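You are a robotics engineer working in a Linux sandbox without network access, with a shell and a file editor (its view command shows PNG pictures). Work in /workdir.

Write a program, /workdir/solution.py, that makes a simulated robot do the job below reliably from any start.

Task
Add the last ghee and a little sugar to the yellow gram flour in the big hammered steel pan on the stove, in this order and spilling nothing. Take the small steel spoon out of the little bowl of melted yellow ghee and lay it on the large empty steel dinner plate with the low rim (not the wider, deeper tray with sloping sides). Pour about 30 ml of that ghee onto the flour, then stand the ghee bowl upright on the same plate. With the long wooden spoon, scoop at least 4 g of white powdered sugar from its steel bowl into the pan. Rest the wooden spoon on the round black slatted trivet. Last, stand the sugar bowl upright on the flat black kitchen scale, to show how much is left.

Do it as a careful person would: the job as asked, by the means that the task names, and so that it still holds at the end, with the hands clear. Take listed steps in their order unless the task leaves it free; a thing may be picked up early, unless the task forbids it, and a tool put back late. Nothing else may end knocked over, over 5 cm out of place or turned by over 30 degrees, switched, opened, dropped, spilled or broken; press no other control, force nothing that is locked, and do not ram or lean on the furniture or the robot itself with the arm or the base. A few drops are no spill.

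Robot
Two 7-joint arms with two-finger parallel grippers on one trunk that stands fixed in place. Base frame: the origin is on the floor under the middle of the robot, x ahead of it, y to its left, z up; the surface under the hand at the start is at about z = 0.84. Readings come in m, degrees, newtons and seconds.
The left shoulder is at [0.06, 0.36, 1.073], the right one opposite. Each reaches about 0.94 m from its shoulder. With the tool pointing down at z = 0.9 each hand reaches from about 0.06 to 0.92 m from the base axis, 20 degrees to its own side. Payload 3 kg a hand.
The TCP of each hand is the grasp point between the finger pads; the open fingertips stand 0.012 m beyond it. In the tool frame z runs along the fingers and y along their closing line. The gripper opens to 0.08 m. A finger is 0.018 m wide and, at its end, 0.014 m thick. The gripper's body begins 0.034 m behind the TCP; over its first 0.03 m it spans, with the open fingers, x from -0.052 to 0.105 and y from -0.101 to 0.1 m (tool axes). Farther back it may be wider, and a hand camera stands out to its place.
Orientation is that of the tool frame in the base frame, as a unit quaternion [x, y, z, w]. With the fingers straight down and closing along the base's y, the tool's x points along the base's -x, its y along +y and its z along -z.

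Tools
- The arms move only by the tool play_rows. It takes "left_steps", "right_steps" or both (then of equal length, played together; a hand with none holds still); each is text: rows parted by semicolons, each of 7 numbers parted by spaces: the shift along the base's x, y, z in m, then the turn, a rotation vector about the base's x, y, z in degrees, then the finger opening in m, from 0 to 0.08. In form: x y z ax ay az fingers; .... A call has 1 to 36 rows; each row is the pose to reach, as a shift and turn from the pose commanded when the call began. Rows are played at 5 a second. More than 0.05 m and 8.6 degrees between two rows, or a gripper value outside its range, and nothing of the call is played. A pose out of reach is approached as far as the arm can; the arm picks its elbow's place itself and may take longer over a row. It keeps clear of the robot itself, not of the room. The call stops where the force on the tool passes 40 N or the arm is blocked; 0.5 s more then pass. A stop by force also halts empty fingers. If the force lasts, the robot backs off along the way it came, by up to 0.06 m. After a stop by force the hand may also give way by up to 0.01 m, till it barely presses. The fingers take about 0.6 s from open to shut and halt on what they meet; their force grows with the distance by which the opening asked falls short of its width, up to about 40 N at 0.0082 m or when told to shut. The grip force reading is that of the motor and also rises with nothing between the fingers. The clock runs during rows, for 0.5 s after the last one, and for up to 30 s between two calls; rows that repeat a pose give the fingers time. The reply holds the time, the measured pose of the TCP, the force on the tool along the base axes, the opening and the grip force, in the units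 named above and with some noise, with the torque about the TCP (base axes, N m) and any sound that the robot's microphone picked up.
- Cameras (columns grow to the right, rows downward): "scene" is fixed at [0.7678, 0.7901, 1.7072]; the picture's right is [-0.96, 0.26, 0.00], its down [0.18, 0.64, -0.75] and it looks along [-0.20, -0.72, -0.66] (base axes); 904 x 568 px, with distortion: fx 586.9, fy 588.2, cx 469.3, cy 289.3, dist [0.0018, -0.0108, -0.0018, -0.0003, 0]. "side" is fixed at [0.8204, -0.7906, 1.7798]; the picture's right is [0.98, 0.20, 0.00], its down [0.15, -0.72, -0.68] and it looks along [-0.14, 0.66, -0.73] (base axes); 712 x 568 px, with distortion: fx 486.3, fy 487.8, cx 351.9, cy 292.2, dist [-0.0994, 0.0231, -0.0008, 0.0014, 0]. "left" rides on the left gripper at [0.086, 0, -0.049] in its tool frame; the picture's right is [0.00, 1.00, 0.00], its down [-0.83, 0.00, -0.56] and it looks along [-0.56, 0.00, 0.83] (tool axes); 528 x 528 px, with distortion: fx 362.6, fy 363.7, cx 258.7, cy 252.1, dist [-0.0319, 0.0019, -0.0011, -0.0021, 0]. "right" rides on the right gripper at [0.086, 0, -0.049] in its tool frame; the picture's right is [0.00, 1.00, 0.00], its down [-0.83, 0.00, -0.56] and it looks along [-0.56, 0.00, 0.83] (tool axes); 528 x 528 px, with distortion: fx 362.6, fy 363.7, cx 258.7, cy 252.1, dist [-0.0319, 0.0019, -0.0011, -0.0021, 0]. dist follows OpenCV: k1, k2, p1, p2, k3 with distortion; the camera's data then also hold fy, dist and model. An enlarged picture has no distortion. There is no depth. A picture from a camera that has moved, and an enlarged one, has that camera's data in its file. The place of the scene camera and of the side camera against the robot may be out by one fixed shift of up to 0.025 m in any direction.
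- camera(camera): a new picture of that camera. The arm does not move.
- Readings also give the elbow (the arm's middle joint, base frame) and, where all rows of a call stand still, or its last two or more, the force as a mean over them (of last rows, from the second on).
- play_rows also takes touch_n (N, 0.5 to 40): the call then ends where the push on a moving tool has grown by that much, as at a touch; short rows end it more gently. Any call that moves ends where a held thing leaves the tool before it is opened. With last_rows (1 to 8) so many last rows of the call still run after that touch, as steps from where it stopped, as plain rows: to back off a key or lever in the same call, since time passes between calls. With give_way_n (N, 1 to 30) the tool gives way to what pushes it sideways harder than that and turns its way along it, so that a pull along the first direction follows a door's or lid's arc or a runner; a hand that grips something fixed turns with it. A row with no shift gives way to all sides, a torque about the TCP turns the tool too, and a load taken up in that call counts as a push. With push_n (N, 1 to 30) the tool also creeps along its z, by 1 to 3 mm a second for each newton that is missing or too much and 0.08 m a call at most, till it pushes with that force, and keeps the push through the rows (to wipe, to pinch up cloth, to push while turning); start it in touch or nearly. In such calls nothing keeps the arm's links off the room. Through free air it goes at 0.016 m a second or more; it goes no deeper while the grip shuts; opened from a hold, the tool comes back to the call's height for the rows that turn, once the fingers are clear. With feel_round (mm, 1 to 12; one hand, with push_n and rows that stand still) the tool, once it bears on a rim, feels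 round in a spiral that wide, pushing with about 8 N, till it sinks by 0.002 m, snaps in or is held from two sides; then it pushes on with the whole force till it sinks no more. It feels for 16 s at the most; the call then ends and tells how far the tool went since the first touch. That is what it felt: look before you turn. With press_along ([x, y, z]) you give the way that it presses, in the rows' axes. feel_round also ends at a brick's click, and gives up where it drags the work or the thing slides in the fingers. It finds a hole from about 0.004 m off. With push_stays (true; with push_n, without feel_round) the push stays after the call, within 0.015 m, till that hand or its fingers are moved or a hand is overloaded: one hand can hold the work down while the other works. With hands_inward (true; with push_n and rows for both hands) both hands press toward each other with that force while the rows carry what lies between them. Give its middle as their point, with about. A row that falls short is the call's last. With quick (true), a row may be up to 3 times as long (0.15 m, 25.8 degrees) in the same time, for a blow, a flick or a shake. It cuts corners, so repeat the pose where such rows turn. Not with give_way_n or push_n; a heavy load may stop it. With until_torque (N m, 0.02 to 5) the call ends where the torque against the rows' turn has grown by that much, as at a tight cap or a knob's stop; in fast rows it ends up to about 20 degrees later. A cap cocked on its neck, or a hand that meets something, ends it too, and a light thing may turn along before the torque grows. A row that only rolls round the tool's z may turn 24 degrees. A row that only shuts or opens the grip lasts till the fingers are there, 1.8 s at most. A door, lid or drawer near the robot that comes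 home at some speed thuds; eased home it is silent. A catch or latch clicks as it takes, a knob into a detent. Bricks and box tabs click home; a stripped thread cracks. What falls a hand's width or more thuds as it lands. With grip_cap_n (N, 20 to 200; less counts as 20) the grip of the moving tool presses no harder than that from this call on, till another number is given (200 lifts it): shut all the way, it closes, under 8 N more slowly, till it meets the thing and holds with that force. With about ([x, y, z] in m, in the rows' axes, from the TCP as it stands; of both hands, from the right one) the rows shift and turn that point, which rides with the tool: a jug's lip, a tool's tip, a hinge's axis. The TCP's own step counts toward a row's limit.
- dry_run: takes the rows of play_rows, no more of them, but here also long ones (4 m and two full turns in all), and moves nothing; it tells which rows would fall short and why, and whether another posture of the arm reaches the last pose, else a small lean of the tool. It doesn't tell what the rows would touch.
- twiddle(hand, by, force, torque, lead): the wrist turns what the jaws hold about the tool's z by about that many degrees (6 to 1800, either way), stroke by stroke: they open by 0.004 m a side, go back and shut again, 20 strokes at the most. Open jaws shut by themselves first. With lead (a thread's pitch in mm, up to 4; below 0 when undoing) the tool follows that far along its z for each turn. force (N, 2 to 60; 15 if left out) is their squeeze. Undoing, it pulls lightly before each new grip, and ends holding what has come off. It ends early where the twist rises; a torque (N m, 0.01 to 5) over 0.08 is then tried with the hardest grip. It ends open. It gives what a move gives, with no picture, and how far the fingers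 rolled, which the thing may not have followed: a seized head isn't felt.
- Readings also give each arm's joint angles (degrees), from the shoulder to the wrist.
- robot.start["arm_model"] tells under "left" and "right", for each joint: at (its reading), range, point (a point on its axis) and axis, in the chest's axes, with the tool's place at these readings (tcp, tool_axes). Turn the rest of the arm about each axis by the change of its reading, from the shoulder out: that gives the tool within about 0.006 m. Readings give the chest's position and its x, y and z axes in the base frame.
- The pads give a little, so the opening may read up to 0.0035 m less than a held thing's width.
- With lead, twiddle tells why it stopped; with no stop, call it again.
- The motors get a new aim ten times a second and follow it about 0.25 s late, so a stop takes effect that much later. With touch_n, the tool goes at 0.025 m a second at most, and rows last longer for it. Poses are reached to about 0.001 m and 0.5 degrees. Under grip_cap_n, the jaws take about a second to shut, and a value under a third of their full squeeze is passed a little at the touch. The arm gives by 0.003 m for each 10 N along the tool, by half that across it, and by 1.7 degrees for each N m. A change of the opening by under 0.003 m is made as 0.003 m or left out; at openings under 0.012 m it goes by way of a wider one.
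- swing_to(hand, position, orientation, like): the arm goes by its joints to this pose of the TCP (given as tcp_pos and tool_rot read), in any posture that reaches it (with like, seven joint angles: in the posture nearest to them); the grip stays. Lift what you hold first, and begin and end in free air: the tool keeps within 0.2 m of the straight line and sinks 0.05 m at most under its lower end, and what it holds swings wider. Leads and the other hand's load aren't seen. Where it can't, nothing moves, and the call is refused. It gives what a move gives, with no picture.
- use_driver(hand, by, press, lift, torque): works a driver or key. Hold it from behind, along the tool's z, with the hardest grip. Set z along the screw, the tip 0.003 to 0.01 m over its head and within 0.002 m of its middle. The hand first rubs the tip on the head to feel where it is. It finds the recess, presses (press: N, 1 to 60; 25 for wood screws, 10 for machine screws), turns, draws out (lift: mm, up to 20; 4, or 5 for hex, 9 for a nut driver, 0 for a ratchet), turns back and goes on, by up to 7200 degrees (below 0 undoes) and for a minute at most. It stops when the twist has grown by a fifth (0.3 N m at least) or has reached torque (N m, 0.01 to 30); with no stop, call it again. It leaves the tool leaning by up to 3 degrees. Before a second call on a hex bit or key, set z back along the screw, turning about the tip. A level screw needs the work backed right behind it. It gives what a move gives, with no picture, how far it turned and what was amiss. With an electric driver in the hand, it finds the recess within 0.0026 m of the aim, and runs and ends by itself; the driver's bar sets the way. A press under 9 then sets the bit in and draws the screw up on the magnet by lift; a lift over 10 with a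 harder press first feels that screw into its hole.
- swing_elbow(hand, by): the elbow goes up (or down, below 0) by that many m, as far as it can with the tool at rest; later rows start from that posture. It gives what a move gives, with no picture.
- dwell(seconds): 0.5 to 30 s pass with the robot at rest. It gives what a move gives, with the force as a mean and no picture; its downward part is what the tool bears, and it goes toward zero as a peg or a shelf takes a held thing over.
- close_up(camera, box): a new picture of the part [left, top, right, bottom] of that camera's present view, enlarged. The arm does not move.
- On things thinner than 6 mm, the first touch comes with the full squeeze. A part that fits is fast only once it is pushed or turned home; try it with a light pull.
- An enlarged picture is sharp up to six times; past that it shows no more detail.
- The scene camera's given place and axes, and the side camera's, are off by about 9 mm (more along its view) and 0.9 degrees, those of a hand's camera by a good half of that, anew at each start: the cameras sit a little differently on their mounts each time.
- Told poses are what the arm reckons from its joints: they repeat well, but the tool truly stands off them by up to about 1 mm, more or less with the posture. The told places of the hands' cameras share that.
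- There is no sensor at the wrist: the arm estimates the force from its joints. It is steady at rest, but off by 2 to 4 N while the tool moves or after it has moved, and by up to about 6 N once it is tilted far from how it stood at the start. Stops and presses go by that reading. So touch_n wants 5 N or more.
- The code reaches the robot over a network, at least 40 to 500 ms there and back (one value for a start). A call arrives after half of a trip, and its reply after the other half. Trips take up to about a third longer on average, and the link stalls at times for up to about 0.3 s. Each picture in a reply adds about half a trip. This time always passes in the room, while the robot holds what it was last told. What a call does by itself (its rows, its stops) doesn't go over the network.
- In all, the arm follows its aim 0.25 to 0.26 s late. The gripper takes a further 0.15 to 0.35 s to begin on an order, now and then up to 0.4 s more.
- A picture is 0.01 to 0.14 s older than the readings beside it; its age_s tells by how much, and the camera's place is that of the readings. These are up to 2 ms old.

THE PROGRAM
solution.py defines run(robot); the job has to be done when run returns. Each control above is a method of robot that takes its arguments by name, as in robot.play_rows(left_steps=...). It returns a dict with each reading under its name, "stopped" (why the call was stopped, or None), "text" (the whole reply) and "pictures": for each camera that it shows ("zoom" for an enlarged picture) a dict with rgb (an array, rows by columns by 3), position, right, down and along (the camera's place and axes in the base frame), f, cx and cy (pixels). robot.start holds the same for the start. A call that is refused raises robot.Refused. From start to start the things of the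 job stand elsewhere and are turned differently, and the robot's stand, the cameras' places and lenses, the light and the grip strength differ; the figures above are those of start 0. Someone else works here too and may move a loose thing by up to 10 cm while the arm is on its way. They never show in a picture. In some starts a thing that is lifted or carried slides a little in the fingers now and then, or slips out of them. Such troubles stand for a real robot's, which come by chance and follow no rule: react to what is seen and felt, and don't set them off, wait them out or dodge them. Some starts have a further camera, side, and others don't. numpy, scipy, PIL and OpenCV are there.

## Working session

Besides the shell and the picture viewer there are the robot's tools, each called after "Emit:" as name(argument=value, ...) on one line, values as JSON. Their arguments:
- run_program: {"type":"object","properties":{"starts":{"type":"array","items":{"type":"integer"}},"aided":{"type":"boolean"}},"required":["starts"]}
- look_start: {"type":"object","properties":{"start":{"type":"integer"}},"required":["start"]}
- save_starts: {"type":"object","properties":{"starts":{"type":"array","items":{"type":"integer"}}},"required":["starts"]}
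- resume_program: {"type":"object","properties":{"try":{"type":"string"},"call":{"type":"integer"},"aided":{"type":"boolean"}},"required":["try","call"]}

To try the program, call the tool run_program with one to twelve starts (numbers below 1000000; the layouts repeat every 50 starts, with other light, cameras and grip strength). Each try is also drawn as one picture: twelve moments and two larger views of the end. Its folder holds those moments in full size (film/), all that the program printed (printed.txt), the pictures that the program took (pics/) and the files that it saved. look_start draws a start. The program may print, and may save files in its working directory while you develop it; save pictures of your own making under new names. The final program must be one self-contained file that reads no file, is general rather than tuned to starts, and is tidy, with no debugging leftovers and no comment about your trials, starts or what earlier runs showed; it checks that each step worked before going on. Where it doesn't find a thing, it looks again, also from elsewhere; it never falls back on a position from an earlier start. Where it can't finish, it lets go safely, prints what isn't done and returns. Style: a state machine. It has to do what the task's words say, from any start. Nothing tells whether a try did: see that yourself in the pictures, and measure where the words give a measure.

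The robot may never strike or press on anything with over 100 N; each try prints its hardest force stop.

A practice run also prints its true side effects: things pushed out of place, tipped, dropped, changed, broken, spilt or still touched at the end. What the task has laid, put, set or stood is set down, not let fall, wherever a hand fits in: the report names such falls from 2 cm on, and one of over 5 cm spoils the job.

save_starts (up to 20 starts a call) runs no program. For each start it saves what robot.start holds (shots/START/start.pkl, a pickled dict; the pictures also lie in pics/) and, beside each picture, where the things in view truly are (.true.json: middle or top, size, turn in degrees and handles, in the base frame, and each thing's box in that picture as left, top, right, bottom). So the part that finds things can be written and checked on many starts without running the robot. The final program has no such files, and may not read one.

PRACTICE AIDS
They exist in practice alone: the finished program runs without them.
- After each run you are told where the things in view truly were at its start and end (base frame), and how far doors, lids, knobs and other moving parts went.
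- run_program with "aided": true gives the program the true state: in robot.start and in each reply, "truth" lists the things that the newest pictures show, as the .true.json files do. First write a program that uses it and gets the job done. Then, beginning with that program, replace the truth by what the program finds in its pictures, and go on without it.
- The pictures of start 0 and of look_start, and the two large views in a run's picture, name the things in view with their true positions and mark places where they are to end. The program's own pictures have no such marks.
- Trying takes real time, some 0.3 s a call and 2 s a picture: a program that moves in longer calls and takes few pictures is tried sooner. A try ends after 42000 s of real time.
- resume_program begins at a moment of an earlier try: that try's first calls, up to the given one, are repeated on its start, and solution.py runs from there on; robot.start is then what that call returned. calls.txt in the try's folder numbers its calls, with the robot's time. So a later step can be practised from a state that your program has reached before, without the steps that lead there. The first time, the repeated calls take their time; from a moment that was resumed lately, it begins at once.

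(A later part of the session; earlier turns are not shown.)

```bash
cd /workdir; cat > tab.py <<'E'
import json,glob,pickle,sys,os
names={}
for s in sorted(int(x) for x in os.listdir('shots')):
    d={}
    for f in glob.glob(f'shots/{s}/pics/*.true.json'):
        for t in json.load(open(f))['things']:
            d[t['name']]=t
    for n,t in d.items(): names.setdefault(n,[]).append((s,t))
for n,l in names.items():
    print(n)
    for s,t in l: print('  ',s,t.get('centre',t.get('top')),t['size'],t['yaw'],t.get('tilt'),t.get('foot_top_z'), {k:v for k,v in t.items() if k not in('name','centre','top','size','yaw','tilt','foot_top_z','box')} or '')
for s in sorted(int(x) for x in os.listdir('shots')):
    st=pickle.load(open(f'shots/{s}/start.pkl','rb'))
    print(s,st['left_tcp_pos'],st['right_tcp_pos'],st['chest position'],st['chest axes'][0],{c:(p['position'].tolist(),p['rgb'].shape[:2],p['f']) for c,p in st['pictures'].items() if c in('scene','side')}, st['pictures']['left']['f'],st['pictures']['left']['rgb'].shape)
E
python3 tab.py
```

```text
steel ghee spoon
   0 [0.611, -0.071, 0.875] [0.141, 0.047, 0.01] -140.0 29 [0.836, 0.914] 
   1 [0.561, -0.07, 0.875] [0.141, 0.047, 0.01] -140.0 29 [0.836, 0.914] 
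   2 [0.561, -0.12, 0.875] [0.141, 0.047, 0.01] -140.0 29 [0.836, 0.914] 
   3 [0.561, -0.121, 0.875] [0.141, 0.047, 0.01] -140.0 29 [0.836, 0.914] 
   4 [0.561, -0.07, 0.875] [0.141, 0.047, 0.01] -140.0 29 [0.836, 0.914] 
   5 [0.511, -0.07, 0.875] [0.141, 0.047, 0.01] -140.0 29 [0.836, 0.914] 
   6 [0.511, -0.171, 0.875] [0.141, 0.047, 0.01] -140.0 29 [0.836, 0.914] 
   7 [0.561, -0.17, 0.875] [0.141, 0.047, 0.01] -140.0 29 [0.836, 0.914] 
   8 [0.511, -0.07, 0.875] [0.141, 0.047, 0.01] -140.0 29 [0.836, 0.914] 
   9 [0.511, -0.121, 0.875] [0.141, 0.047, 0.01] -140.0 29 [0.836, 0.914] 
   10 [0.511, -0.12, 0.875] [0.141, 0.047, 0.01] -140.0 29 [0.836, 0.914] 
   11 [0.611, -0.07, 0.875] [0.141, 0.047, 0.01] -140.0 29 [0.836, 0.914] 
   12 [0.511, -0.07, 0.875] [0.141, 0.047, 0.01] -140.0 29 [0.836, 0.914] 
   13 [0.511, -0.071, 0.875] [0.141, 0.047, 0.01] -140.0 29 [0.836, 0.914] 
   14 [0.511, -0.071, 0.875] [0.141, 0.047, 0.01] -140.0 29 [0.836, 0.914] 
   15 [0.561, -0.171, 0.875] [0.141, 0.047, 0.01] -140.0 29 [0.836, 0.914] 
   16 [0.561, -0.12, 0.875] [0.141, 0.047, 0.01] -140.0 29 [0.836, 0.914] 
   17 [0.511, -0.071, 0.875] [0.141, 0.047, 0.01] -140.0 29 [0.836, 0.914] 
   18 [0.511, -0.121, 0.875] [0.141, 0.047, 0.01] -140.0 29 [0.836, 0.914] 
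   19 [0.611, -0.07, 0.875] [0.141, 0.047, 0.01] -140.0 29 [0.836, 0.914] 
   20 [0.561, -0.07, 0.875] [0.141, 0.047, 0.01] -140.0 29 [0.836, 0.914] 
   21 [0.611, -0.07, 0.875] [0.141, 0.047, 0.01] -140.0 29 [0.836, 0.914] 
   22 [0.561, -0.12, 0.875] [0.141, 0.047, 0.01] -140.0 29 [0.836, 0.914] 
   23 [0.561, -0.071, 0.875] [0.141, 0.047, 0.01] -140.0 29 [0.836, 0.914] 
   24 [0.611, -0.071, 0.875] [0.141, 0.047, 0.01] -140.0 29 [0.836, 0.914] 
   25 [0.511, -0.07, 0.875] [0.141, 0.047, 0.01] -140.0 29 [0.836, 0.914] 
   26 [0.561, -0.071, 0.875] [0.141, 0.047, 0.01] -140.0 29 [0.836, 0.914] 
   27 [0.511, -0.07, 0.875] [0.141, 0.047, 0.01] -140.0 29 [0.836, 0.914] 
   28 [0.561, -0.17, 0.875] [0.141, 0.047, 0.01] -140.0 29 [0.836, 0.914] 
   29 [0.511, -0.07, 0.875] [0.141, 0.047, 0.01] -140.0 29 [0.836, 0.914] 
   30 [0.561, -0.171, 0.875] [0.141, 0.047, 0.01] -140.0 29 [0.836, 0.914] 
   31 [0.561, -0.12, 0.875] [0.141, 0.047, 0.01] -140.0 29 [0.836, 0.914] 
   32 [0.511, -0.171, 0.875] [0.141, 0.047, 0.01] -140.0 29 [0.836, 0.914] 
   33 [0.561, -0.12, 0.875] [0.141, 0.047, 0.01] -140.0 29 [0.836, 0.914] 
   34 [0.561, -0.121, 0.875] [0.141, 0.047, 0.01] -140.0 29 [0.836, 0.914] 
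   35 [0.561, -0.12, 0.875] [0.141, 0.047, 0.01] -140.0 29 [0.836, 0.914] 
   36 [0.561, -0.021, 0.875] [0.141, 0.047, 0.01] -140.0 29 [0.836, 0.914] 
   37 [0.511, -0.12, 0.875] [0.141, 0.047, 0.01] -140.0 29 [0.836, 0.914] 
   38 [0.561, -0.07, 0.875] [0.141, 0.047, 0.01] -140.0 29 [0.836, 0.914] 
   39 [0.511, -0.071, 0.875] [0.141, 0.047, 0.01] -140.0 29 [0.836, 0.914] 
steel dinner plate
   0 [0.43, -0.12, 0.854] [0.246, 0.242, 0.027] -90.0 0 [0.84, 0.867] 
   1 [0.38, -0.12, 0.854] [0.246, 0.242, 0.027] -90.0 0 [0.84, 0.867] 
   2 [0.38, -0.17, 0.854] [0.246, 0.242, 0.027] -90.0 0 [0.84, 0.867] 
   3 [0.38, -0.17, 0.854] [0.246, 0.242, 0.027] -90.0 0 [0.84, 0.867] 
   4 [0.38, -0.12, 0.854] [0.246, 0.242, 0.027] -90.0 0 [0.84, 0.867] 
   5 [0.33, -0.12, 0.854] [0.246, 0.242, 0.027] -90.0 0 [0.84, 0.867] 
   6 [0.33, -0.22, 0.854] [0.246, 0.242, 0.027] -90.0 0 [0.84, 0.867] 
   7 [0.38, -0.22, 0.854] [0.246, 0.242, 0.027] -90.0 0 [0.84, 0.867] 
   8 [0.33, -0.12, 0.854] [0.246, 0.242, 0.027] -90.0 0 [0.84, 0.867] 
   9 [0.33, -0.17, 0.854] [0.246, 0.242, 0.027] -90.0 0 [0.84, 0.867] 
   10 [0.33, -0.17, 0.854] [0.246, 0.242, 0.027] -90.0 0 [0.84, 0.867] 
   11 [0.43, -0.12, 0.854] [0.246, 0.242, 0.027] -90.0 0 [0.84, 0.867] 
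   12 [0.33, -0.12, 0.854] [0.246, 0.242, 0.027] -90.0 0 [0.84, 0.867] 
   13 [0.33, -0.12, 0.854] [0.246, 0.242, 0.027] -90.0 0 [0.84, 0.867] 
   14 [0.33, -0.12, 0.854] [0.246, 0.242, 0.027] -90.0 0 [0.84, 0.867] 
   15 [0.38, -0.22, 0.854] [0.246, 0.242, 0.027] -90.0 0 [0.84, 0.867] 
   16 [0.38, -0.17, 0.854] [0.246, 0.242, 0.027] -90.0 0 [0.84, 0.867] 
   17 [0.33, -0.12, 0.854] [0.246, 0.242, 0.027] -90.0 0 [0.84, 0.867] 
   18 [0.33, -0.17, 0.854] [0.246, 0.242, 0.027] -90.0 0 [0.84, 0.867] 
   19 [0.43, -0.12, 0.854] [0.246, 0.242, 0.027] -90.0 0 [0.84, 0.867] 
   20 [0.38, -0.12, 0.854] [0.246, 0.242, 0.027] -90.0 0 [0.84, 0.867] 
   21 [0.43, -0.12, 0.854] [0.246, 0.242, 0.027] -90.0 0 [0.84, 0.867] 
   22 [0.38, -0.17, 0.854] [0.246, 0.242, 0.027] -90.0 0 [0.84, 0.867] 
   23 [0.38, -0.12, 0.854] [0.246, 0.242, 0.027] -90.0 0 [0.84, 0.867] 
   24 [0.43, -0.12, 0.854] [0.246, 0.242, 0.027] -90.0 0 [0.84, 0.867] 
   25 [0.33, -0.12, 0.854] [0.246, 0.242, 0.027] -90.0 0 [0.84, 0.867] 
   26 [0.38, -0.12, 0.854] [0.246, 0.242, 0.027] -90.0 0 [0.84, 0.867] 
   27 [0.33, -0.12, 0.854] [0.246, 0.242, 0.027] -90.0 0 [0.84, 0.867] 
   28 [0.38, -0.22, 0.854] [0.246, 0.242, 0.027] -90.0 0 [0.84, 0.867] 
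   29 [0.33, -0.12, 0.854] [0.246, 0.242, 0.027] -90.0 0 [0.84, 0.867] 
   30 [0.38, -0.22, 0.854] [0.246, 0.242, 0.027] -90.0 0 [0.84, 0.867] 
   31 [0.38, -0.17, 0.854] [0.246, 0.242, 0.027] -90.0 0 [0.84, 0.867] 
   32 [0.33, -0.22, 0.854] [0.246, 0.242, 0.027] -90.0 0 [0.84, 0.867] 
   33 [0.38, -0.17, 0.854] [0.246, 0.242, 0.027] -90.0 0 [0.84, 0.867] 
   34 [0.38, -0.17, 0.854] [0.246, 0.242, 0.027] -90.0 0 [0.84, 0.867] 
   35 [0.38, -0.17, 0.854] [0.246, 0.242, 0.027] -90.0 0 [0.84, 0.867] 
   36 [0.38, -0.07, 0.854] [0.246, 0.242, 0.027] -90.0 0 [0.84, 0.867] 
   37 [0.33, -0.17, 0.854] [0.246, 0.242, 0.027] -90.0 0 [0.84, 0.867] 
   38 [0.38, -0.12, 0.854] [0.246, 0.242, 0.027] -90.0 0 [0.84, 0.867] 
   39 [0.33, -0.12, 0.854] [0.246, 0.242, 0.027] -90.0 0 [0.84, 0.867] 
steel ghee bowl
   0 [0.638, -0.054, 0.864] [0.106, 0.103, 0.048] -90.0 0 [0.84, 0.888] 
   1 [0.589, -0.053, 0.864] [0.106, 0.103, 0.048] -90.0 0 [0.84, 0.888] 
   2 [0.589, -0.103, 0.864] [0.106, 0.103, 0.048] -90.0 0 [0.84, 0.888] 
   3 [0.588, -0.104, 0.864] [0.106, 0.103, 0.048] -90.0 0 [0.84, 0.888] 
   4 [0.589, -0.053, 0.864] [0.106, 0.103, 0.048] -90.0 0 [0.84, 0.888] 
   5 [0.539, -0.053, 0.864] [0.106, 0.103, 0.048] -90.0 0 [0.84, 0.888] 
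   6 [0.538, -0.154, 0.864] [0.106, 0.103, 0.048] -90.0 0 [0.84, 0.888] 
   7 [0.589, -0.153, 0.864] [0.106, 0.103, 0.048] -90.0 0 [0.84, 0.888] 
   8 [0.539, -0.053, 0.864] [0.106, 0.103, 0.048] -90.0 0 [0.84, 0.888] 
   9 [0.538, -0.104, 0.864] [0.106, 0.103, 0.048] -90.0 0 [0.84, 0.888] 
   10 [0.539, -0.103, 0.864] [0.106, 0.103, 0.048] -90.0 0 [0.84, 0.888] 
   11 [0.639, -0.053, 0.864] [0.106, 0.103, 0.048] -90.0 0 [0.84, 0.888] 
   12 [0.539, -0.053, 0.864] [0.106, 0.103, 0.048] -90.0 0 [0.84, 0.888] 
   13 [0.538, -0.054, 0.864] [0.106, 0.103, 0.048] -90.0 0 [0.84, 0.888] 
   14 [0.538, -0.054, 0.864] [0.106, 0.103, 0.048] -90.0 0 [0.84, 0.888] 
   15 [0.588, -0.154, 0.864] [0.106, 0.103, 0.048] -90.0 0 [0.84, 0.888] 
   16 [0.589, -0.103, 0.864] [0.106, 0.103, 0.048] -90.0 0 [0.84, 0.888] 
   17 [0.538, -0.054, 0.864] [0.106, 0.103, 0.048] -90.0 0 [0.84, 0.888] 
   18 [0.538, -0.104, 0.864] [0.106, 0.103, 0.048] -90.0 0 [0.84, 0.888] 
   19 [0.639, -0.053, 0.864] [0.106, 0.103, 0.048] -90.0 0 [0.84, 0.888] 
   20 [0.589, -0.053, 0.864] [0.106, 0.103, 0.048] -90.0 0 [0.84, 0.888] 
   21 [0.639, -0.053, 0.864] [0.106, 0.103, 0.048] -90.0 0 [0.84, 0.888] 
   22 [0.589, -0.103, 0.864] [0.106, 0.103, 0.048] -90.0 0 [0.84, 0.888] 
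   23 [0.588, -0.054, 0.864] [0.106, 0.103, 0.048] -90.0 0 [0.84, 0.888] 
   24 [0.638, -0.054, 0.864] [0.106, 0.103, 0.048] -90.0 0 [0.84, 0.888] 
   25 [0.539, -0.053, 0.864] [0.106, 0.103, 0.048] -90.0 0 [0.84, 0.888] 
   26 [0.588, -0.054, 0.864] [0.106, 0.103, 0.048] -90.0 0 [0.84, 0.888] 
   27 [0.539, -0.053, 0.864] [0.106, 0.103, 0.048] -90.0 0 [0.84, 0.888] 
   28 [0.589, -0.153, 0.864] [0.106, 0.103, 0.048] -90.0 0 [0.84, 0.888] 
   29 [0.539, -0.053, 0.864] [0.106, 0.103, 0.048] -90.0 0 [0.84, 0.888] 
   30 [0.588, -0.154, 0.864] [0.106, 0.103, 0.048] -90.0 0 [0.84, 0.888] 
   31 [0.589, -0.103, 0.864] [0.106, 0.103, 0.048] -90.0 0 [0.84, 0.888] 
   32 [0.538, -0.154, 0.864] [0.106, 0.103, 0.048] -90.0 0 [0.84, 0.888] 
   33 [0.589, -0.103, 0.864] [0.106, 0.103, 0.048] -90.0 0 [0.84, 0.888] 
   34 [0.588, -0.104, 0.864] [0.106, 0.103, 0.048] -90.0 0 [0.84, 0.888] 
   35 [0.589, -0.103, 0.864] [0.106, 0.103, 0.048] -90.0 0 [0.84, 0.888] 
   36 [0.589, -0.004, 0.864] [0.106, 0.103, 0.048] -90.0 0 [0.84, 0.888] 
   37 [0.539, -0.103, 0.864] [0.106, 0.103, 0.048] -90.0 0 [0.84, 0.888] 
   38 [0.589, -0.053, 0.864] [0.106, 0.103, 0.048] -90.0 0 [0.84, 0.888] 
   39 [0.538, -0.054, 0.864] [0.106, 0.103, 0.048] -90.0 0 [0.84, 0.888] 
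hammered steel kadhai pan
   0 [0.95, 0.15, 1.001] [0.28, 0.28, 0.08] -90.0 0 [0.961, 1.041] 
   1 [0.9, 0.15, 1.001] [0.28, 0.28, 0.08] -90.0 0 [0.961, 1.041] 
   2 [0.9, 0.1, 1.001] [0.28, 0.28, 0.08] -90.0 0 [0.961, 1.041] 
   3 [0.9, 0.1, 1.001] [0.28, 0.28, 0.08] -90.0 0 [0.961, 1.041] 
   4 [0.9, 0.15, 1.001] [0.28, 0.28, 0.08] -90.0 0 [0.961, 1.041] 
   5 [0.85, 0.15, 1.001] [0.28, 0.28, 0.08] -90.0 0 [0.961, 1.041] 
   6 [0.85, 0.05, 1.001] [0.28, 0.28, 0.08] -90.0 0 [0.961, 1.041] 
   7 [0.9, 0.05, 1.001] [0.28, 0.28, 0.08] -90.0 0 [0.961, 1.041] 
   8 [0.85, 0.15, 1.001] [0.28, 0.28, 0.08] -90.0 0 [0.961, 1.041] 
   9 [0.85, 0.1, 1.001] [0.28, 0.28, 0.08] -90.0 0 [0.961, 1.041] 
   10 [0.85, 0.1, 1.001] [0.28, 0.28, 0.08] -90.0 0 [0.961, 1.041] 
   11 [0.95, 0.15, 1.001] [0.28, 0.28, 0.08] -90.0 0 [0.961, 1.041] 
   12 [0.85, 0.15, 1.001] [0.28, 0.28, 0.08] -90.0 0 [0.961, 1.041] 
   13 [0.85, 0.15, 1.001] [0.28, 0.28, 0.08] -90.0 0 [0.961, 1.041] 
   14 [0.85, 0.15, 1.001] [0.28, 0.28, 0.08] -90.0 0 [0.961, 1.041] 
   15 [0.9, 0.05, 1.001] [0.28, 0.28, 0.08] -90.0 0 [0.961, 1.041] 
   16 [0.9, 0.1, 1.001] [0.28, 0.28, 0.08] -90.0 0 [0.961, 1.041] 
   17 [0.85, 0.15, 1.001] [0.28, 0.28, 0.08] -90.0 0 [0.961, 1.041] 
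   18 [0.85, 0.1, 1.001] [0.28, 0.28, 0.08] -90.0 0 [0.961, 1.041] 
   19 [0.95, 0.15, 1.001] [0.28, 0.28, 0.08] -90.0 0 [0.961, 1.041] 
   20 [0.9, 0.15, 1.001] [0.28, 0.28, 0.08] -90.0 0 [0.961, 1.041] 
   21 [0.95, 0.15, 1.001] [0.28, 0.28, 0.08] -90.0 0 [0.961, 1.041] 
   22 [0.9, 0.1, 1.001] [0.28, 0.28, 0.08] -90.0 0 [0.961, 1.041] 
   23 [0.9, 0.15, 1.001] [0.28, 0.28, 0.08] -90.0 0 [0.961, 1.041] 
   24 [0.95, 0.15, 1.001] [0.28, 0.28, 0.08] -90.0 0 [0.961, 1.041] 
   25 [0.85, 0.15, 1.001] [0.28, 0.28, 0.08] -90.0 0 [0.961, 1.041] 
   26 [0.9, 0.15, 1.001] [0.28, 0.28, 0.08] -90.0 0 [0.961, 1.041] 
   27 [0.85, 0.15, 1.001] [0.28, 0.28, 0.08] -90.0 0 [0.961, 1.041] 
   28 [0.9, 0.05, 1.001] [0.28, 0.28, 0.08] -90.0 0 [0.961, 1.041] 
   29 [0.85, 0.15, 1.001] [0.28, 0.28, 0.08] -90.0 0 [0.961, 1.041] 
   30 [0.9, 0.05, 1.001] [0.28, 0.28, 0.08] -90.0 0 [0.961, 1.041] 
   31 [0.9, 0.1, 1.001] [0.28, 0.28, 0.08] -90.0 0 [0.961, 1.041] 
   32 [0.85, 0.05, 1.001] [0.28, 0.28, 0.08] -90.0 0 [0.961, 1.041] 
   33 [0.9, 0.1, 1.001] [0.28, 0.28, 0.08] -90.0 0 [0.961, 1.041] 
   34 [0.9, 0.1, 1.001] [0.28, 0.28, 0.08] -90.0 0 [0.961, 1.041] 
   35 [0.9, 0.1, 1.001] [0.28, 0.28, 0.08] -90.0 0 [0.961, 1.041] 
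   36 [0.9, 0.2, 1.001] [0.28, 0.28, 0.08] -90.0 0 [0.961, 1.041] 
   37 [0.85, 0.1, 1.001] [0.28, 0.28, 0.08] -90.0 0 [0.961, 1.041] 
   38 [0.9, 0.15, 1.001] [0.28, 0.28, 0.08] -90.0 0 [0.961, 1.041] 
   39 [0.85, 0.15, 1.001] [0.28, 0.28, 0.08] -90.0 0 [0.961, 1.041] 
wooden spoon
   0 [0.447, 0.092, 0.859] [0.332, 0.062, 0.012] -90.0 6 [0.836, 0.882] 
   1 [0.397, 0.092, 0.859] [0.332, 0.062, 0.012] -90.0 6 [0.836, 0.882] 
   2 [0.397, 0.042, 0.859] [0.332, 0.062, 0.012] -90.0 6 [0.836, 0.882] 
   3 [0.397, 0.042, 0.859] [0.332, 0.062, 0.012] -90.0 6 [0.836, 0.882] 
   4 [0.397, 0.092, 0.859] [0.332, 0.062, 0.012] -90.0 6 [0.836, 0.882] 
   5 [0.347, 0.092, 0.859] [0.332, 0.062, 0.012] -90.0 6 [0.836, 0.882] 
   6 [0.347, -0.008, 0.859] [0.332, 0.062, 0.012] -90.0 6 [0.836, 0.882] 
   7 [0.397, -0.008, 0.859] [0.332, 0.062, 0.012] -90.0 6 [0.836, 0.882] 
   8 [0.347, 0.092, 0.859] [0.332, 0.062, 0.012] -90.0 6 [0.836, 0.882] 
   9 [0.347, 0.042, 0.859] [0.332, 0.062, 0.012] -90.0 6 [0.836, 0.882] 
   10 [0.347, 0.042, 0.859] [0.332, 0.062, 0.012] -90.0 6 [0.836, 0.882] 
   11 [0.447, 0.092, 0.859] [0.332, 0.062, 0.012] -90.0 6 [0.836, 0.882] 
   12 [0.347, 0.092, 0.859] [0.332, 0.062, 0.012] -90.0 6 [0.836, 0.882] 
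   13 [0.347, 0.092, 0.859] [0.332, 0.062, 0.012] -90.0 6 [0.836, 0.882] 
   14 [0.347, 0.092, 0.859] [0.332, 0.062, 0.012] -90.0 6 [0.836, 0.882] 
   15 [0.397, -0.008, 0.859] [0.332, 0.062, 0.012] -90.0 6 [0.836, 0.882] 
   16 [0.397, 0.042, 0.859] [0.332, 0.062, 0.012] -90.0 6 [0.836, 0.882] 
   17 [0.347, 0.092, 0.859] [0.332, 0.062, 0.012] -90.0 6 [0.836, 0.882] 
   18 [0.347, 0.042, 0.859] [0.332, 0.062, 0.012] -90.0 6 [0.836, 0.882] 
   19 [0.447, 0.092, 0.859] [0.332, 0.062, 0.012] -90.0 6 [0.836, 0.882] 
   20 [0.397, 0.092, 0.859] [0.332, 0.062, 0.012] -90.0 6 [0.836, 0.882] 
   21 [0.447, 0.092, 0.859] [0.332, 0.062, 0.012] -90.0 6 [0.836, 0.882] 
   22 [0.397, 0.042, 0.859] [0.332, 0.062, 0.012] -90.0 6 [0.836, 0.882] 
   23 [0.397, 0.092, 0.859] [0.332, 0.062, 0.012] -90.0 6 [0.836, 0.882] 
   24 [0.447, 0.092, 0.859] [0.332, 0.062, 0.012] -90.0 6 [0.836, 0.882] 
   25 [0.347, 0.092, 0.859] [0.332, 0.062, 0.012] -90.0 6 [0.836, 0.882] 
   26 [0.397, 0.092, 0.859] [0.332, 0.062, 0.012] -90.0 6 [0.836, 0.882] 
   27 [0.347, 0.092, 0.859] [0.332, 0.062, 0.012] -90.0 6 [0.836, 0.882] 
   28 [0.397, -0.008, 0.859] [0.332, 0.062, 0.012] -90.0 6 [0.836, 0.882] 
   29 [0.347, 0.092, 0.859] [0.332, 0.062, 0.012] -90.0 6 [0.836, 0.882] 
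   30 [0.397, -0.008, 0.859] [0.332, 0.062, 0.012] -90.0 6 [0.836, 0.882] 
   31 [0.397, 0.042, 0.859] [0.332, 0.062, 0.012] -90.0 6 [0.836, 0.882] 
   32 [0.347, -0.008, 0.859] [0.332, 0.062, 0.012] -90.0 6 [0.836, 0.882] 
   33 [0.397, 0.042, 0.859] [0.332, 0.062, 0.012] -90.0 6 [0.836, 0.882] 
   34 [0.397, 0.042, 0.859] [0.332, 0.062, 0.012] -90.0 6 [0.836, 0.882] 
   35 [0.397, 0.042, 0.859] [0.332, 0.062, 0.012] -90.0 6 [0.836, 0.882] 
   36 [0.397, 0.142, 0.859] [0.332, 0.062, 0.012] -90.0 6 [0.836, 0.882] 
   37 [0.347, 0.042, 0.859] [0.332, 0.062, 0.012] -90.0 6 [0.836, 0.882] 
   38 [0.397, 0.092, 0.859] [0.332, 0.062, 0.012] -90.0 6 [0.836, 0.882] 
   39 [0.347, 0.092, 0.859] [0.332, 0.062, 0.012] -90.0 6 [0.836, 0.882] 
steel sugar bowl
   0 [0.585, 0.203, 0.871] [0.14, 0.136, 0.062] 165.0 0 [0.84, 0.902] 
   1 [0.659, 0.243, 0.871] [0.14, 0.136, 0.062] -94.0 0 [0.84, 0.902] 
   2 [0.618, 0.129, 0.871] [0.14, 0.136, 0.062] 80.0 0 [0.84, 0.902] 
   3 [0.657, 0.167, 0.871] [0.14, 0.136, 0.062] 178.0 0 [0.84, 0.902] 
   4 [0.629, 0.188, 0.871] [0.14, 0.136, 0.062] 123.0 0 [0.84, 0.902] 
   5 [0.623, 0.212, 0.871] [0.14, 0.136, 0.062] -71.0 0 [0.84, 0.902] 
   6 [0.566, 0.104, 0.871] [0.14, 0.136, 0.062] -68.0 0 [0.84, 0.902] 
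   7 [0.676, 0.078, 0.871] [0.14, 0.136, 0.062] 30.0 0 [0.84, 0.902] 
   8 [0.496, 0.166, 0.871] [0.14, 0.136, 0.062] 156.0 0 [0.84, 0.902] 
   9 [0.562, 0.172, 0.871] [0.14, 0.136, 0.062] 42.0 0 [0.84, 0.902] 
   10 [0.599, 0.138, 0.871] [0.14, 0.136, 0.062] 43.0 0 [0.84, 0.902] 
   11 [0.672, 0.202, 0.871] [0.14, 0.136, 0.062] 16.0 0 [0.84, 0.902] 
   12 [0.569, 0.227, 0.871] [0.14, 0.136, 0.062] -70.0 0 [0.84, 0.902] 
   13 [0.6, 0.193, 0.871] [0.14, 0.136, 0.062] 43.0 0 [0.84, 0.902] 
   14 [0.468, 0.186, 0.871] [0.14, 0.136, 0.062] 90.0 0 [0.84, 0.902] 
   15 [0.608, 0.12, 0.871] [0.14, 0.136, 0.062] 14.0 0 [0.84, 0.902] 
   16 [0.573, 0.188, 0.871] [0.14, 0.136, 0.062] 3.0 0 [0.84, 0.902] 
   17 [0.499, 0.185, 0.871] [0.14, 0.136, 0.062] 95.0 0 [0.84, 0.902] 
   18 [0.573, 0.15, 0.871] [0.14, 0.136, 0.062] -99.0 0 [0.84, 0.902] 
   19 [0.596, 0.201, 0.871] [0.14, 0.136, 0.062] 82.0 0 [0.84, 0.902] 
   20 [0.59, 0.238, 0.871] [0.14, 0.136, 0.062] 1.0 0 [0.84, 0.902] 
   21 [0.656, 0.233, 0.871] [0.14, 0.136, 0.062] 107.0 0 [0.84, 0.902] 
   22 [0.605, 0.177, 0.871] [0.14, 0.136, 0.062] 70.0 0 [0.84, 0.902] 
   23 [0.62, 0.166, 0.871] [0.14, 0.136, 0.062] -7.0 0 [0.84, 0.902] 
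   24 [0.717, 0.228, 0.871] [0.14, 0.136, 0.062] 25.0 0 [0.84, 0.902] 
   25 [0.582, 0.236, 0.871] [0.14, 0.136, 0.062] 152.0 0 [0.84, 0.902] 
   26 [0.62, 0.169, 0.871] [0.14, 0.136, 0.062] -69.0 0 [0.84, 0.902] 
   27 [0.569, 0.177, 0.871] [0.14, 0.136, 0.062] -100.0 0 [0.84, 0.902] 
   28 [0.579, 0.079, 0.871] [0.14, 0.136, 0.062] 128.0 0 [0.84, 0.902] 
   29 [0.542, 0.232, 0.871] [0.14, 0.136, 0.062] -46.0 0 [0.84, 0.902] 
   30 [0.629, 0.123, 0.871] [0.14, 0.136, 0.062] -18.0 0 [0.84, 0.902] 
   31 [0.612, 0.132, 0.871] [0.14, 0.136, 0.062] -120.0 0 [0.84, 0.902] 
   32 [0.589, 0.073, 0.871] [0.14, 0.136, 0.062] -91.0 0 [0.84, 0.902] 
   33 [0.674, 0.174, 0.871] [0.14, 0.136, 0.062] 22.0 0 [0.84, 0.902] 
   34 [0.606, 0.153, 0.871] [0.14, 0.136, 0.062] -88.0 0 [0.84, 0.902] 
   35 [0.637, 0.169, 0.871] [0.14, 0.136, 0.062] -49.0 0 [0.84, 0.902] 
   36 [0.654, 0.28, 0.871] [0.14, 0.136, 0.062] -130.0 0 [0.84, 0.902] 
   37 [0.568, 0.179, 0.871] [0.14, 0.136, 0.062] -114.0 0 [0.84, 0.902] 
   38 [0.649, 0.242, 0.871] [0.14, 0.136, 0.062] 100.0 0 [0.84, 0.902] 
   39 [0.586, 0.225, 0.871] [0.14, 0.136, 0.062] -20.0 0 [0.84, 0.902] 
trivet
   0 [0.45, -0.418, 0.849] [0.18, 0.18, 0.018] 109.0 0 [0.84, 0.858] 
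   1 [0.419, -0.375, 0.849] [0.18, 0.18, 0.018] -88.0 0 [0.84, 0.858] 
   2 [0.66, -0.342, 0.849] [0.18, 0.18, 0.018] -83.0 0 [0.84, 0.858] 
   3 [0.643, -0.368, 0.849] [0.18, 0.18, 0.018] 19.0 0 [0.84, 0.858] 
   4 [0.417, -0.395, 0.849] [0.18, 0.18, 0.018] -172.0 0 [0.84, 0.858] 
   5 [0.325, -0.432, 0.849] [0.18, 0.18, 0.018] 163.0 0 [0.84, 0.858] 
   6 [0.308, -0.524, 0.849] [0.18, 0.18, 0.018] 92.0 0 [0.84, 0.858] 
   7 [0.55, -0.39, 0.849] [0.18, 0.18, 0.018] -90.0 0 [0.84, 0.858] 
   8 [0.586, -0.271, 0.849] [0.18, 0.18, 0.018] 61.0 0 [0.84, 0.858] 
   9 [0.57, -0.32, 0.849] [0.18, 0.18, 0.018] -86.0 0 [0.84, 0.858] 
   10 [0.5, -0.34, 0.849] [0.18, 0.18, 0.018] -90.0 0 [0.84, 0.858] 
   11 [0.478, -0.392, 0.849] [0.18, 0.18, 0.018] 102.0 0 [0.84, 0.858] 
   12 [0.5, -0.29, 0.849] [0.18, 0.18, 0.018] -90.0 0 [0.84, 0.858] 
   13 [0.325, -0.391, 0.849] [0.18, 0.18, 0.018] 90.0 0 [0.84, 0.858] 
   14 [0.374, -0.375, 0.849] [0.18, 0.18, 0.018] -22.0 0 [0.84, 0.858] 
   15 [0.626, -0.374, 0.849] [0.18, 0.18, 0.018] -103.0 0 [0.84, 0.858] 
   16 [0.645, -0.341, 0.849] [0.18, 0.18, 0.018] -97.0 0 [0.84, 0.858] 
   17 [0.614, -0.33, 0.849] [0.18, 0.18, 0.018] 111.0 0 [0.84, 0.858] 
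   18 [0.5, -0.34, 0.849] [0.18, 0.18, 0.018] -90.0 0 [0.84, 0.858] 
   19 [0.455, -0.392, 0.849] [0.18, 0.18, 0.018] 130.0 0 [0.84, 0.858] 
   20 [0.416, -0.443, 0.849] [0.18, 0.18, 0.018] -78.0 0 [0.84, 0.858] 
   21 [0.677, -0.326, 0.849] [0.18, 0.18, 0.018] -84.0 0 [0.84, 0.858] 
   22 [0.55, -0.34, 0.849] [0.18, 0.18, 0.018] -90.0 0 [0.84, 0.858] 
   23 [0.659, -0.291, 0.849] [0.18, 0.18, 0.018] 6.0 0 [0.84, 0.858] 
   24 [0.676, -0.279, 0.849] [0.18, 0.18, 0.018] -178.0 0 [0.84, 0.858] 
   25 [0.599, -0.275, 0.849] [0.18, 0.18, 0.018] 169.0 0 [0.84, 0.858] 
   26 [0.351, -0.39, 0.849] [0.18, 0.18, 0.018] -78.0 0 [0.84, 0.858] 
   27 [0.385, -0.386, 0.849] [0.18, 0.18, 0.018] -9.0 0 [0.84, 0.858] 
   28 [0.407, -0.523, 0.849] [0.18, 0.18, 0.018] 163.0 0 [0.84, 0.858] 
   29 [0.598, -0.242, 0.849] [0.18, 0.18, 0.018] -85.0 0 [0.84, 0.858] 
   30 [0.645, -0.422, 0.849] [0.18, 0.18, 0.018] -17.0 0 [0.84, 0.858] 
   31 [0.616, -0.37, 0.849] [0.18, 0.18, 0.018] 174.0 0 [0.84, 0.858] 
   32 [0.5, -0.39, 0.849] [0.18, 0.18, 0.018] -90.0 0 [0.84, 0.858] 
   33 [0.674, -0.323, 0.849] [0.18, 0.18, 0.018] 5.0 0 [0.84, 0.858] 
   34 [0.369, -0.462, 0.849] [0.18, 0.18, 0.018] 80.0 0 [0.84, 0.858] 
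   35 [0.55, -0.34, 0.849] [0.18, 0.18, 0.018] -90.0 0 [0.84, 0.858] 
   36 [0.446, -0.41, 0.849] [0.18, 0.18, 0.018] -86.0 0 [0.84, 0.858] 
   37 [0.312, -0.401, 0.849] [0.18, 0.18, 0.018] -94.0 0 [0.84, 0.858] 
   38 [0.615, -0.286, 0.849] [0.18, 0.18, 0.018] 89.0 0 [0.84, 0.858] 
   39 [0.36, -0.414, 0.849] [0.18, 0.18, 0.018] -61.0 0 [0.84, 0.858] 
kitchen scale pan
   0 [0.438, 0.39, 0.858] [0.146, 0.14] -90.0 None None 
   1 [0.388, 0.39, 0.858] [0.146, 0.14] -90.0 None None 
   2 [0.388, 0.34, 0.858] [0.146, 0.14] -90.0 None None 
   3 [0.388, 0.34, 0.858] [0.146, 0.14] -90.0 None None 
   4 [0.388, 0.39, 0.858] [0.146, 0.14] -90.0 None None 
   5 [0.338, 0.39, 0.858] [0.146, 0.14] -90.0 None None 
   6 [0.338, 0.29, 0.858] [0.146, 0.14] -90.0 None None 
   7 [0.388, 0.29, 0.858] [0.146, 0.14] -90.0 None None 
   8 [0.338, 0.39, 0.858] [0.146, 0.14] -90.0 None None 
   9 [0.338, 0.34, 0.858] [0.146, 0.14] -90.0 None None 
   10 [0.338, 0.34, 0.858] [0.146, 0.14] -90.0 None None 
   11 [0.438, 0.39, 0.858] [0.146, 0.14] -90.0 None None 
   12 [0.338, 0.39, 0.858] [0.146, 0.14] -90.0 None None 
   13 [0.338, 0.39, 0.858] [0.146, 0.14] -90.0 None None 
   14 [0.338, 0.39, 0.858] [0.146, 0.14] -90.0 None None 
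   15 [0.388, 0.29, 0.858] [0.146, 0.14] -90.0 None None 
   16 [0.388, 0.34, 0.858] [0.146, 0.14] -90.0 None None 
   17 [0.338, 0.39, 0.858] [0.146, 0.14] -90.0 None None 
   18 [0.338, 0.34, 0.858] [0.146, 0.14] -90.0 None None 
   19 [0.438, 0.39, 0.858] [0.146, 0.14] -90.0 None None 
   20 [0.388, 0.39, 0.858] [0.146, 0.14] -90.0 None None 
   21 [0.438, 0.39, 0.858] [0.146, 0.14] -90.0 None None 
   22 [0.388, 0.34, 0.858] [0.146, 0.14] -90.0 None None 
   23 [0.388, 0.39, 0.858] [0.146, 0.14] -90.0 None None 
   24 [0.438, 0.39, 0.858] [0.146, 0.14] -90.0 None None 
   25 [0.338, 0.39, 0.858] [0.146, 0.14] -90.0 None None 
   26 [0.388, 0.39, 0.858] [0.146, 0.14] -90.0 None None 
   27 [0.338, 0.39, 0.858] [0.146, 0.14] -90.0 None None 
   28 [0.388, 0.29, 0.858] [0.146, 0.14] -90.0 None None 
   29 [0.338, 0.39, 0.858] [0.146, 0.14] -90.0 None None 
   30 [0.388, 0.29, 0.858] [0.146, 0.14] -90.0 None None 
   31 [0.388, 0.34, 0.858] [0.146, 0.14] -90.0 None None 
   32 [0.338, 0.29, 0.858] [0.146, 0.14] -90.0 None None 
   33 [0.388, 0.34, 0.858] [0.146, 0.14] -90.0 None None 
   34 [0.388, 0.34, 0.858] [0.146, 0.14] -90.0 None None 
   35 [0.388, 0.34, 0.858] [0.146, 0.14] -90.0 None None 
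   36 [0.388, 0.44, 0.858] [0.146, 0.14] -90.0 None None 
   37 [0.338, 0.34, 0.858] [0.146, 0.14] -90.0 None None 
   38 [0.388, 0.39, 0.858] [0.146, 0.14] -90.0 None None 
   39 [0.338, 0.39, 0.858] [0.146, 0.14] -90.0 None None 
kitchen scale
   1 [0.37, 0.39, 0.849] [0.17, 0.22, 0.018] -90.0 0 [0.84, 0.858] 
kitchen scale tare buttonTraceback (most recent call last):
  File "/workdir/tab.py", line 11, in <module>
    for s,t in l: print('  ',s,t.get('centre',t.get('top')),t['size'],t['yaw'],t.get('tilt'),t.get('foot_top_z'), {k:v for k,v in t.items() if k not in('name','centre','top','size','yaw','tilt','foot_top_z','box')} or '')
                                                            ~^^^^^^^^
KeyError: 'size'
```

```bash
cd /workdir; cat > tab.py <<'E'
import json,glob,pickle,sys,os
for s in sorted(int(x) for x in os.listdir('shots')):
    st=pickle.load(open(f'shots/{s}/start.pkl','rb'))
    print(s,st['left_tcp_pos'],st['right_tcp_pos'],st['chest position'],{c:([round(v,2) for v in p['position'].tolist()],p['rgb'].shape[:2],p['f']) for c,p in st['pictures'].items() if c in('scene','side')}, st['pictures']['left']['f'],st['pictures']['left']['rgb'].shape[:2])
E
python3 tab.py; grep -h -o '{"name": "kitchen scale[^}]*}' shots/1/pics/*.true.json
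```

```text
0 [0.4506, 0.1797, 1.3466] [0.5023, -0.1666, 1.3578] [0.0002, -0.0, 1.0728] {'scene': ([0.77, 0.79, 1.71], (568, 904), 586.9), 'side': ([0.82, -0.79, 1.78], (568, 712), 486.3)} 362.6 (528, 528)
1 [0.4341, 0.2807, 1.2735] [0.4619, -0.1474, 1.3374] [0.0002, 0.0001, 1.0729] {'scene': ([1.02, -0.7, 2.17], (568, 904), 785.5), 'side': ([1.1, 0.71, 2.12], (568, 712), 701.8)} 362.6 (528, 528)
2 [0.4481, 0.1861, 1.3513] [0.5529, -0.2582, 1.3526] [0.0, -0.0001, 1.0729] {'scene': ([0.64, 0.77, 1.7], (568, 904), 696.2), 'side': ([0.52, -1.08, 1.91], (568, 712), 701.8)} 362.6 (528, 528)
3 [0.5655, 0.3001, 1.2883] [0.4952, -0.1762, 1.3373] [-0.0, -0.0001, 1.0731] {'scene': ([0.46, -0.71, 1.81], (568, 904), 672.6), 'side': ([0.97, 0.54, 1.82], (568, 712), 529.6)} 362.6 (528, 528)
4 [0.535, 0.2778, 1.3071] [0.4572, -0.1608, 1.2968] [-0.0, -0.0001, 1.0729] {'scene': ([0.51, 0.81, 1.65], (568, 904), 697.6), 'side': ([0.69, -1.13, 1.86], (568, 712), 701.8)} 362.6 (528, 528)
5 [0.5062, 0.234, 1.3793] [0.4444, -0.1943, 1.2965] [-0.0, 0.0, 1.073] {'scene': ([0.63, 0.84, 1.66], (568, 904), 737.5), 'side': ([1.07, -0.7, 1.73], (568, 712), 569.6)} 362.6 (528, 528)
6 [0.4979, 0.1887, 1.2934] [0.5467, -0.2747, 1.345] [0.0, -0.0001, 1.073] {'scene': ([0.68, -1.04, 1.6], (568, 904), 627.1), 'side': ([0.4, 0.79, 1.59], (568, 712), 585.0)} 362.6 (528, 528)
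7 [0.5365, 0.1989, 1.3554] [0.4469, -0.2975, 1.3497] [0.0001, -0.0001, 1.073] {'scene': ([0.98, -0.52, 1.9], (568, 904), 595.8), 'side': ([0.32, 0.75, 1.62], (568, 712), 568.6)} 362.6 (528, 528)
8 [0.439, 0.2066, 1.3649] [0.4628, -0.1461, 1.3422] [0.0001, 0.0001, 1.073] {'scene': ([1.08, 0.69, 2.13], (568, 904), 785.5), 'side': ([0.46, 0.88, 2.12], (568, 712), 701.8)} 362.6 (528, 528)
9 [0.435, 0.2148, 1.3767] [0.498, -0.2201, 1.3263] [-0.0002, 0.0001, 1.0729] {'scene': ([0.55, 0.76, 1.73], (568, 904), 714.8), 'side': ([0.82, -0.71, 1.73], (568, 712), 474.2)} 362.6 (528, 528)
10 [0.4561, 0.2426, 1.3462] [0.4938, -0.1595, 1.3094] [-0.0001, -0.0001, 1.0729] {'scene': ([0.74, -0.77, 1.69], (568, 904), 536.7), 'side': ([0.34, 0.76, 1.68], (568, 712), 579.2)} 362.6 (528, 528)
11 [0.4374, 0.21, 1.3219] [0.4546, -0.1695, 1.3103] [-0.0, 0.0001, 1.0729] {'scene': ([0.93, -0.59, 1.86], (568, 904), 550.3), 'side': ([0.84, 0.6, 1.86], (568, 712), 509.6)} 362.6 (528, 528)
12 [0.5299, 0.3003, 1.3011] [0.4504, -0.1794, 1.3066] [0.0001, -0.0, 1.0728] {'scene': ([0.94, 0.76, 1.59], (568, 904), 690.0), 'side': ([0.77, -0.78, 1.53], (568, 712), 522.4)} 362.6 (528, 528)
13 [0.5826, 0.2483, 1.3239] [0.5225, -0.1731, 1.3379] [0.0, -0.0, 1.073] {'scene': ([0.97, -0.54, 1.83], (568, 904), 709.5), 'side': ([1.06, 0.42, 1.84], (568, 712), 616.1)} 362.6 (528, 528)
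14 [0.4759, 0.2633, 1.309] [0.4654, -0.1342, 1.2924] [0.0, 0.0, 1.073] {'scene': ([0.97, -0.78, 1.58], (568, 904), 608.1), 'side': ([0.77, 0.83, 1.57], (568, 712), 571.1)} 362.6 (528, 528)
15 [0.5156, 0.1758, 1.3683] [0.5179, -0.3269, 1.3672] [0.0, -0.0, 1.0729] {'scene': ([0.22, 0.65, 1.69], (568, 904), 588.2), 'side': ([0.83, 0.71, 1.7], (568, 712), 495.2)} 362.6 (528, 528)
16 [0.5828, 0.3029, 1.2897] [0.5529, -0.1858, 1.2833] [0.0001, 0.0001, 1.0729] {'scene': ([0.3, 0.71, 1.68], (568, 904), 596.3), 'side': ([1.13, -0.57, 1.69], (568, 712), 616.4)} 362.6 (528, 528)
17 [0.4781, 0.2956, 1.3093] [0.4733, -0.107, 1.3259] [0.0, -0.0, 1.0731] {'scene': ([0.41, -0.69, 1.78], (568, 904), 652.9), 'side': ([0.93, 0.61, 1.77], (568, 712), 524.6)} 362.6 (528, 528)
18 [0.4505, 0.1818, 1.3756] [0.4952, -0.2385, 1.3144] [-0.0001, -0.0, 1.0729] {'scene': ([0.78, 0.78, 1.65], (568, 904), 679.3), 'side': ([1.05, -0.97, 1.89], (568, 712), 669.6)} 362.6 (528, 528)
19 [0.4616, 0.2428, 1.3756] [0.4718, -0.1108, 1.3696] [-0.0002, -0.0001, 1.0731] {'scene': ([0.74, 0.79, 1.73], (568, 904), 585.9), 'side': ([1.15, -0.67, 1.73], (568, 712), 530.2)} 362.6 (528, 528)
20 [0.4487, 0.1849, 1.3745] [0.462, -0.147, 1.3737] [-0.0001, -0.0001, 1.0728] {'scene': ([0.8, 0.83, 1.64], (568, 904), 611.8), 'side': ([0.38, -0.92, 1.63], (568, 712), 508.2)} 362.6 (528, 528)
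21 [0.4752, 0.2132, 1.3402] [0.4675, -0.1312, 1.3534] [-0.0, 0.0001, 1.0731] {'scene': ([0.6, 0.88, 1.58], (568, 904), 659.7), 'side': ([0.34, -0.79, 1.58], (568, 712), 571.9)} 362.6 (528, 528)
22 [0.5272, 0.1804, 1.3022] [0.5148, -0.2081, 1.3634] [-0.0, 0.0001, 1.0729] {'scene': ([0.63, 0.85, 1.59], (568, 904), 687.0), 'side': ([1.01, -0.48, 1.86], (568, 712), 555.2)} 362.6 (528, 528)
23 [0.5665, 0.2285, 1.2865] [0.5698, -0.2468, 1.3119] [0.0001, -0.0, 1.0732] {'scene': ([0.91, 0.64, 1.77], (568, 904), 703.2), 'side': ([0.31, 0.93, 2.02], (568, 712), 701.8)} 362.6 (528, 528)
24 [0.4576, 0.2982, 1.3256] [0.4982, -0.1464, 1.3711] [0.0001, -0.0, 1.0732] {'scene': ([0.82, 0.97, 2.03], (568, 904), 785.5), 'side': ([0.78, -0.63, 1.79], (568, 712), 486.1)} 362.6 (528, 528)
25 [0.512, 0.2857, 1.3721] [0.5189, -0.1808, 1.3413] [0.0, 0.0001, 1.0732] {'scene': ([0.79, 0.58, 1.89], (568, 904), 719.5), 'side': ([0.82, -0.73, 1.64], (568, 712), 547.0)} 362.6 (528, 528)
26 [0.4318, 0.2207, 1.3653] [0.5735, -0.2267, 1.283] [0.0, 0.0, 1.073] {'scene': ([0.94, 0.53, 1.89], (568, 904), 783.4), 'side': ([0.13, 0.66, 1.71], (568, 712), 484.8)} 362.6 (528, 528)
27 [0.437, 0.21, 1.3163] [0.4503, -0.1817, 1.3166] [-0.0002, -0.0, 1.0731] {'scene': ([1.04, 0.46, 1.82], (568, 904), 675.5), 'side': ([1.08, -0.6, 1.7], (568, 712), 590.4)} 362.6 (528, 528)
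28 [0.4664, 0.1342, 1.3077] [0.4479, -0.2699, 1.3123] [0.0001, -0.0, 1.073] {'scene': ([1.13, -0.7, 1.79], (568, 904), 669.8), 'side': ([0.27, -0.85, 1.79], (568, 712), 488.4)} 362.6 (528, 528)
29 [0.4292, 0.2939, 1.3385] [0.4662, -0.1346, 1.2992] [0.0, -0.0, 1.073] {'scene': ([0.62, -0.71, 1.65], (568, 904), 613.2), 'side': ([0.46, 0.84, 1.65], (568, 712), 577.0)} 362.6 (528, 528)
30 [0.4698, 0.1219, 1.3499] [0.5947, -0.294, 1.2841] [-0.0, -0.0002, 1.0729] {'scene': ([0.92, 0.58, 1.78], (568, 904), 708.5), 'side': ([0.23, 1.02, 1.82], (568, 712), 701.8)} 362.6 (528, 528)
31 [0.4832, 0.1988, 1.343] [0.5317, -0.2272, 1.2773] [-0.0001, 0.0001, 1.0731] {'scene': ([0.89, 0.67, 1.74], (568, 904), 694.9), 'side': ([0.86, -0.72, 1.76], (568, 712), 477.9)} 362.6 (528, 528)
32 [0.5527, 0.1755, 1.3238] [0.585, -0.2743, 1.333] [0.0, 0.0001, 1.0731] {'scene': ([0.96, 0.68, 1.62], (568, 904), 749.0), 'side': ([0.77, -0.88, 1.62], (568, 712), 523.0)} 362.6 (528, 528)
33 [0.4265, 0.2307, 1.3696] [0.4936, -0.1714, 1.3423] [-0.0001, 0.0001, 1.0728] {'scene': ([0.78, 0.76, 1.69], (568, 904), 653.4), 'side': ([0.99, -0.68, 1.69], (568, 712), 534.9)} 362.6 (528, 528)
34 [0.4609, 0.1525, 1.3701] [0.5094, -0.2158, 1.3071] [-0.0, -0.0001, 1.0731] {'scene': ([0.88, 0.56, 1.87], (568, 904), 731.3), 'side': ([0.82, -0.71, 1.89], (568, 712), 498.1)} 362.6 (528, 528)
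35 [0.5121, 0.282, 1.3655] [0.4448, -0.1934, 1.3632] [0.0001, 0.0, 1.0732] {'scene': ([0.7, 1.16, 1.73], (568, 904), 785.5), 'side': ([0.84, -0.84, 1.57], (568, 712), 491.9)} 362.6 (528, 528)
36 [0.5078, 0.3267, 1.2947] [0.4733, -0.1079, 1.358] [0.0001, -0.0, 1.073] {'scene': ([0.97, -0.56, 1.89], (568, 904), 597.3), 'side': ([0.96, 0.57, 1.89], (568, 712), 571.7)} 362.6 (528, 528)
37 [0.5543, 0.2722, 1.3007] [0.4459, -0.1913, 1.3275] [-0.0001, 0.0002, 1.0732] {'scene': ([0.32, -0.78, 1.74], (568, 904), 553.9), 'side': ([0.92, -0.74, 1.7], (568, 712), 573.6)} 362.6 (528, 528)
38 [0.6257, 0.2704, 1.2803] [0.4643, -0.1407, 1.3723] [0.0002, -0.0, 1.073] {'scene': ([0.3, -0.71, 1.65], (568, 904), 641.7), 'side': ([0.24, 0.82, 1.59], (568, 712), 529.2)} 362.6 (528, 528)
39 [0.5117, 0.2992, 1.3431] [0.479, -0.1893, 1.3252] [-0.0, 0.0001, 1.0729] {'scene': ([0.89, 0.78, 1.61], (568, 904), 679.1), 'side': ([0.85, -0.8, 1.72], (568, 712), 487.3)} 362.6 (528, 528)
{"name": "kitchen scale pan", "top": [0.388, 0.39, 0.858], "size": [0.146, 0.14], "yaw": -90.0}
{"name": "kitchen scale", "centre": [0.37, 0.39, 0.849], "size": [0.17, 0.22, 0.018], "yaw": -90.0, "tilt": 0, "foot_top_z": [0.84, 0.858], "box": [282, -33, 458, 129]}
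{"name": "kitchen scale tare button", "centre": [0.284, 0.335, 0.859], "handles": [[0.284, 0.335, 0.861]], "moves": "slides", "axis": [0.0, 0.0, -1.0], "now": -0.0, "shut_open": [0.0, 0.002]}
{"name": "kitchen scale pan", "top": [0.388, 0.39, 0.858], "size": [0.146, 0.14], "yaw": -90.0}
{"name": "kitchen scale", "centre": [0.37, 0.39, 0.849], "size": [0.17, 0.22, 0.018], "yaw": -90.0, "tilt": 0, "foot_top_z": [0.84, 0.858]}
{"name": "kitchen scale tare button", "centre": [0.284, 0.335, 0.859], "handles": [[0.284, 0.335, 0.861]], "moves": "slides", "axis": [0.0, 0.0, -1.0], "now": -0.0, "shut_open": [0.0, 0.002]}
{"name": "kitchen scale pan", "top": [0.388, 0.39, 0.858], "size": [0.146, 0.14], "yaw": -90.0}
{"name": "kitchen scale", "centre": [0.37, 0.39, 0.849], "size": [0.17, 0.22, 0.018], "yaw": -90.0, "tilt": 0, "foot_top_z": [0.84, 0.858], "box": [403, 144, 519, 224]}
{"name": "kitchen scale tare button", "centre": [0.284, 0.335, 0.859], "handles": [[0.284, 0.335, 0.861]], "moves": "slides", "axis": [0.0, 0.0, -1.0], "now": -0.0, "shut_open": [0.0, 0.002], "box": [412, 179, 420, 185]}
{"name": "kitchen scale pan", "top": [0.388, 0.39, 0.858], "size": [0.146, 0.14], "yaw": -90.0}
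{"name": "kitchen scale", "centre": [0.37, 0.39, 0.849], "size": [0.17, 0.22, 0.018], "yaw": -90.0, "tilt": 0, "foot_top_z": [0.84, 0.858], "box": [440, 367, 566, 478]}
{"name": "kitchen scale tare button", "centre": [0.284, 0.335, 0.859], "handles": [[0.284, 0.335, 0.861]], "moves": "slides", "axis": [0.0, 0.0, -1.0], "now": -0.0, "shut_open": [0.0, 0.002], "box": [505, 374, 514, 381]}
```

Emit:
save_starts(starts=[40,41,42,43,44,45,46,47,48,49])

```text
shots/40: start.pkl, pics/000_scene.true.json, pics/000_right.true.json, pics/000_left.true.json, pics/000_side.true.json
shots/41: start.pkl, pics/000_scene.true.json, pics/000_right.true.json, pics/000_left.true.json, pics/000_side.true.json
shots/42: start.pkl, pics/000_scene.true.json, pics/000_right.true.json, pics/000_left.true.json, pics/000_side.true.json
shots/43: start.pkl, pics/000_scene.true.json, pics/000_right.true.json, pics/000_left.true.json, pics/000_side.true.json
shots/44: start.pkl, pics/000_scene.true.json, pics/000_right.true.json, pics/000_left.true.json, pics/000_side.true.json
shots/45: start.pkl, pics/000_scene.true.json, pics/000_right.true.json, pics/000_left.true.json, pics/000_side.true.json
shots/46: start.pkl, pics/000_scene.true.json, pics/000_right.true.json, pics/000_left.true.json, pics/000_side.true.json
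shots/47: start.pkl, pics/000_scene.true.json, pics/000_right.true.json, pics/000_left.true.json, pics/000_side.true.json
shots/48: start.pkl, pics/000_scene.true.json, pics/000_right.true.json, pics/000_left.true.json, pics/000_side.true.json
shots/49: start.pkl, pics/000_scene.true.json, pics/000_right.true.json, pics/000_left.true.json, pics/000_side.true.json
```

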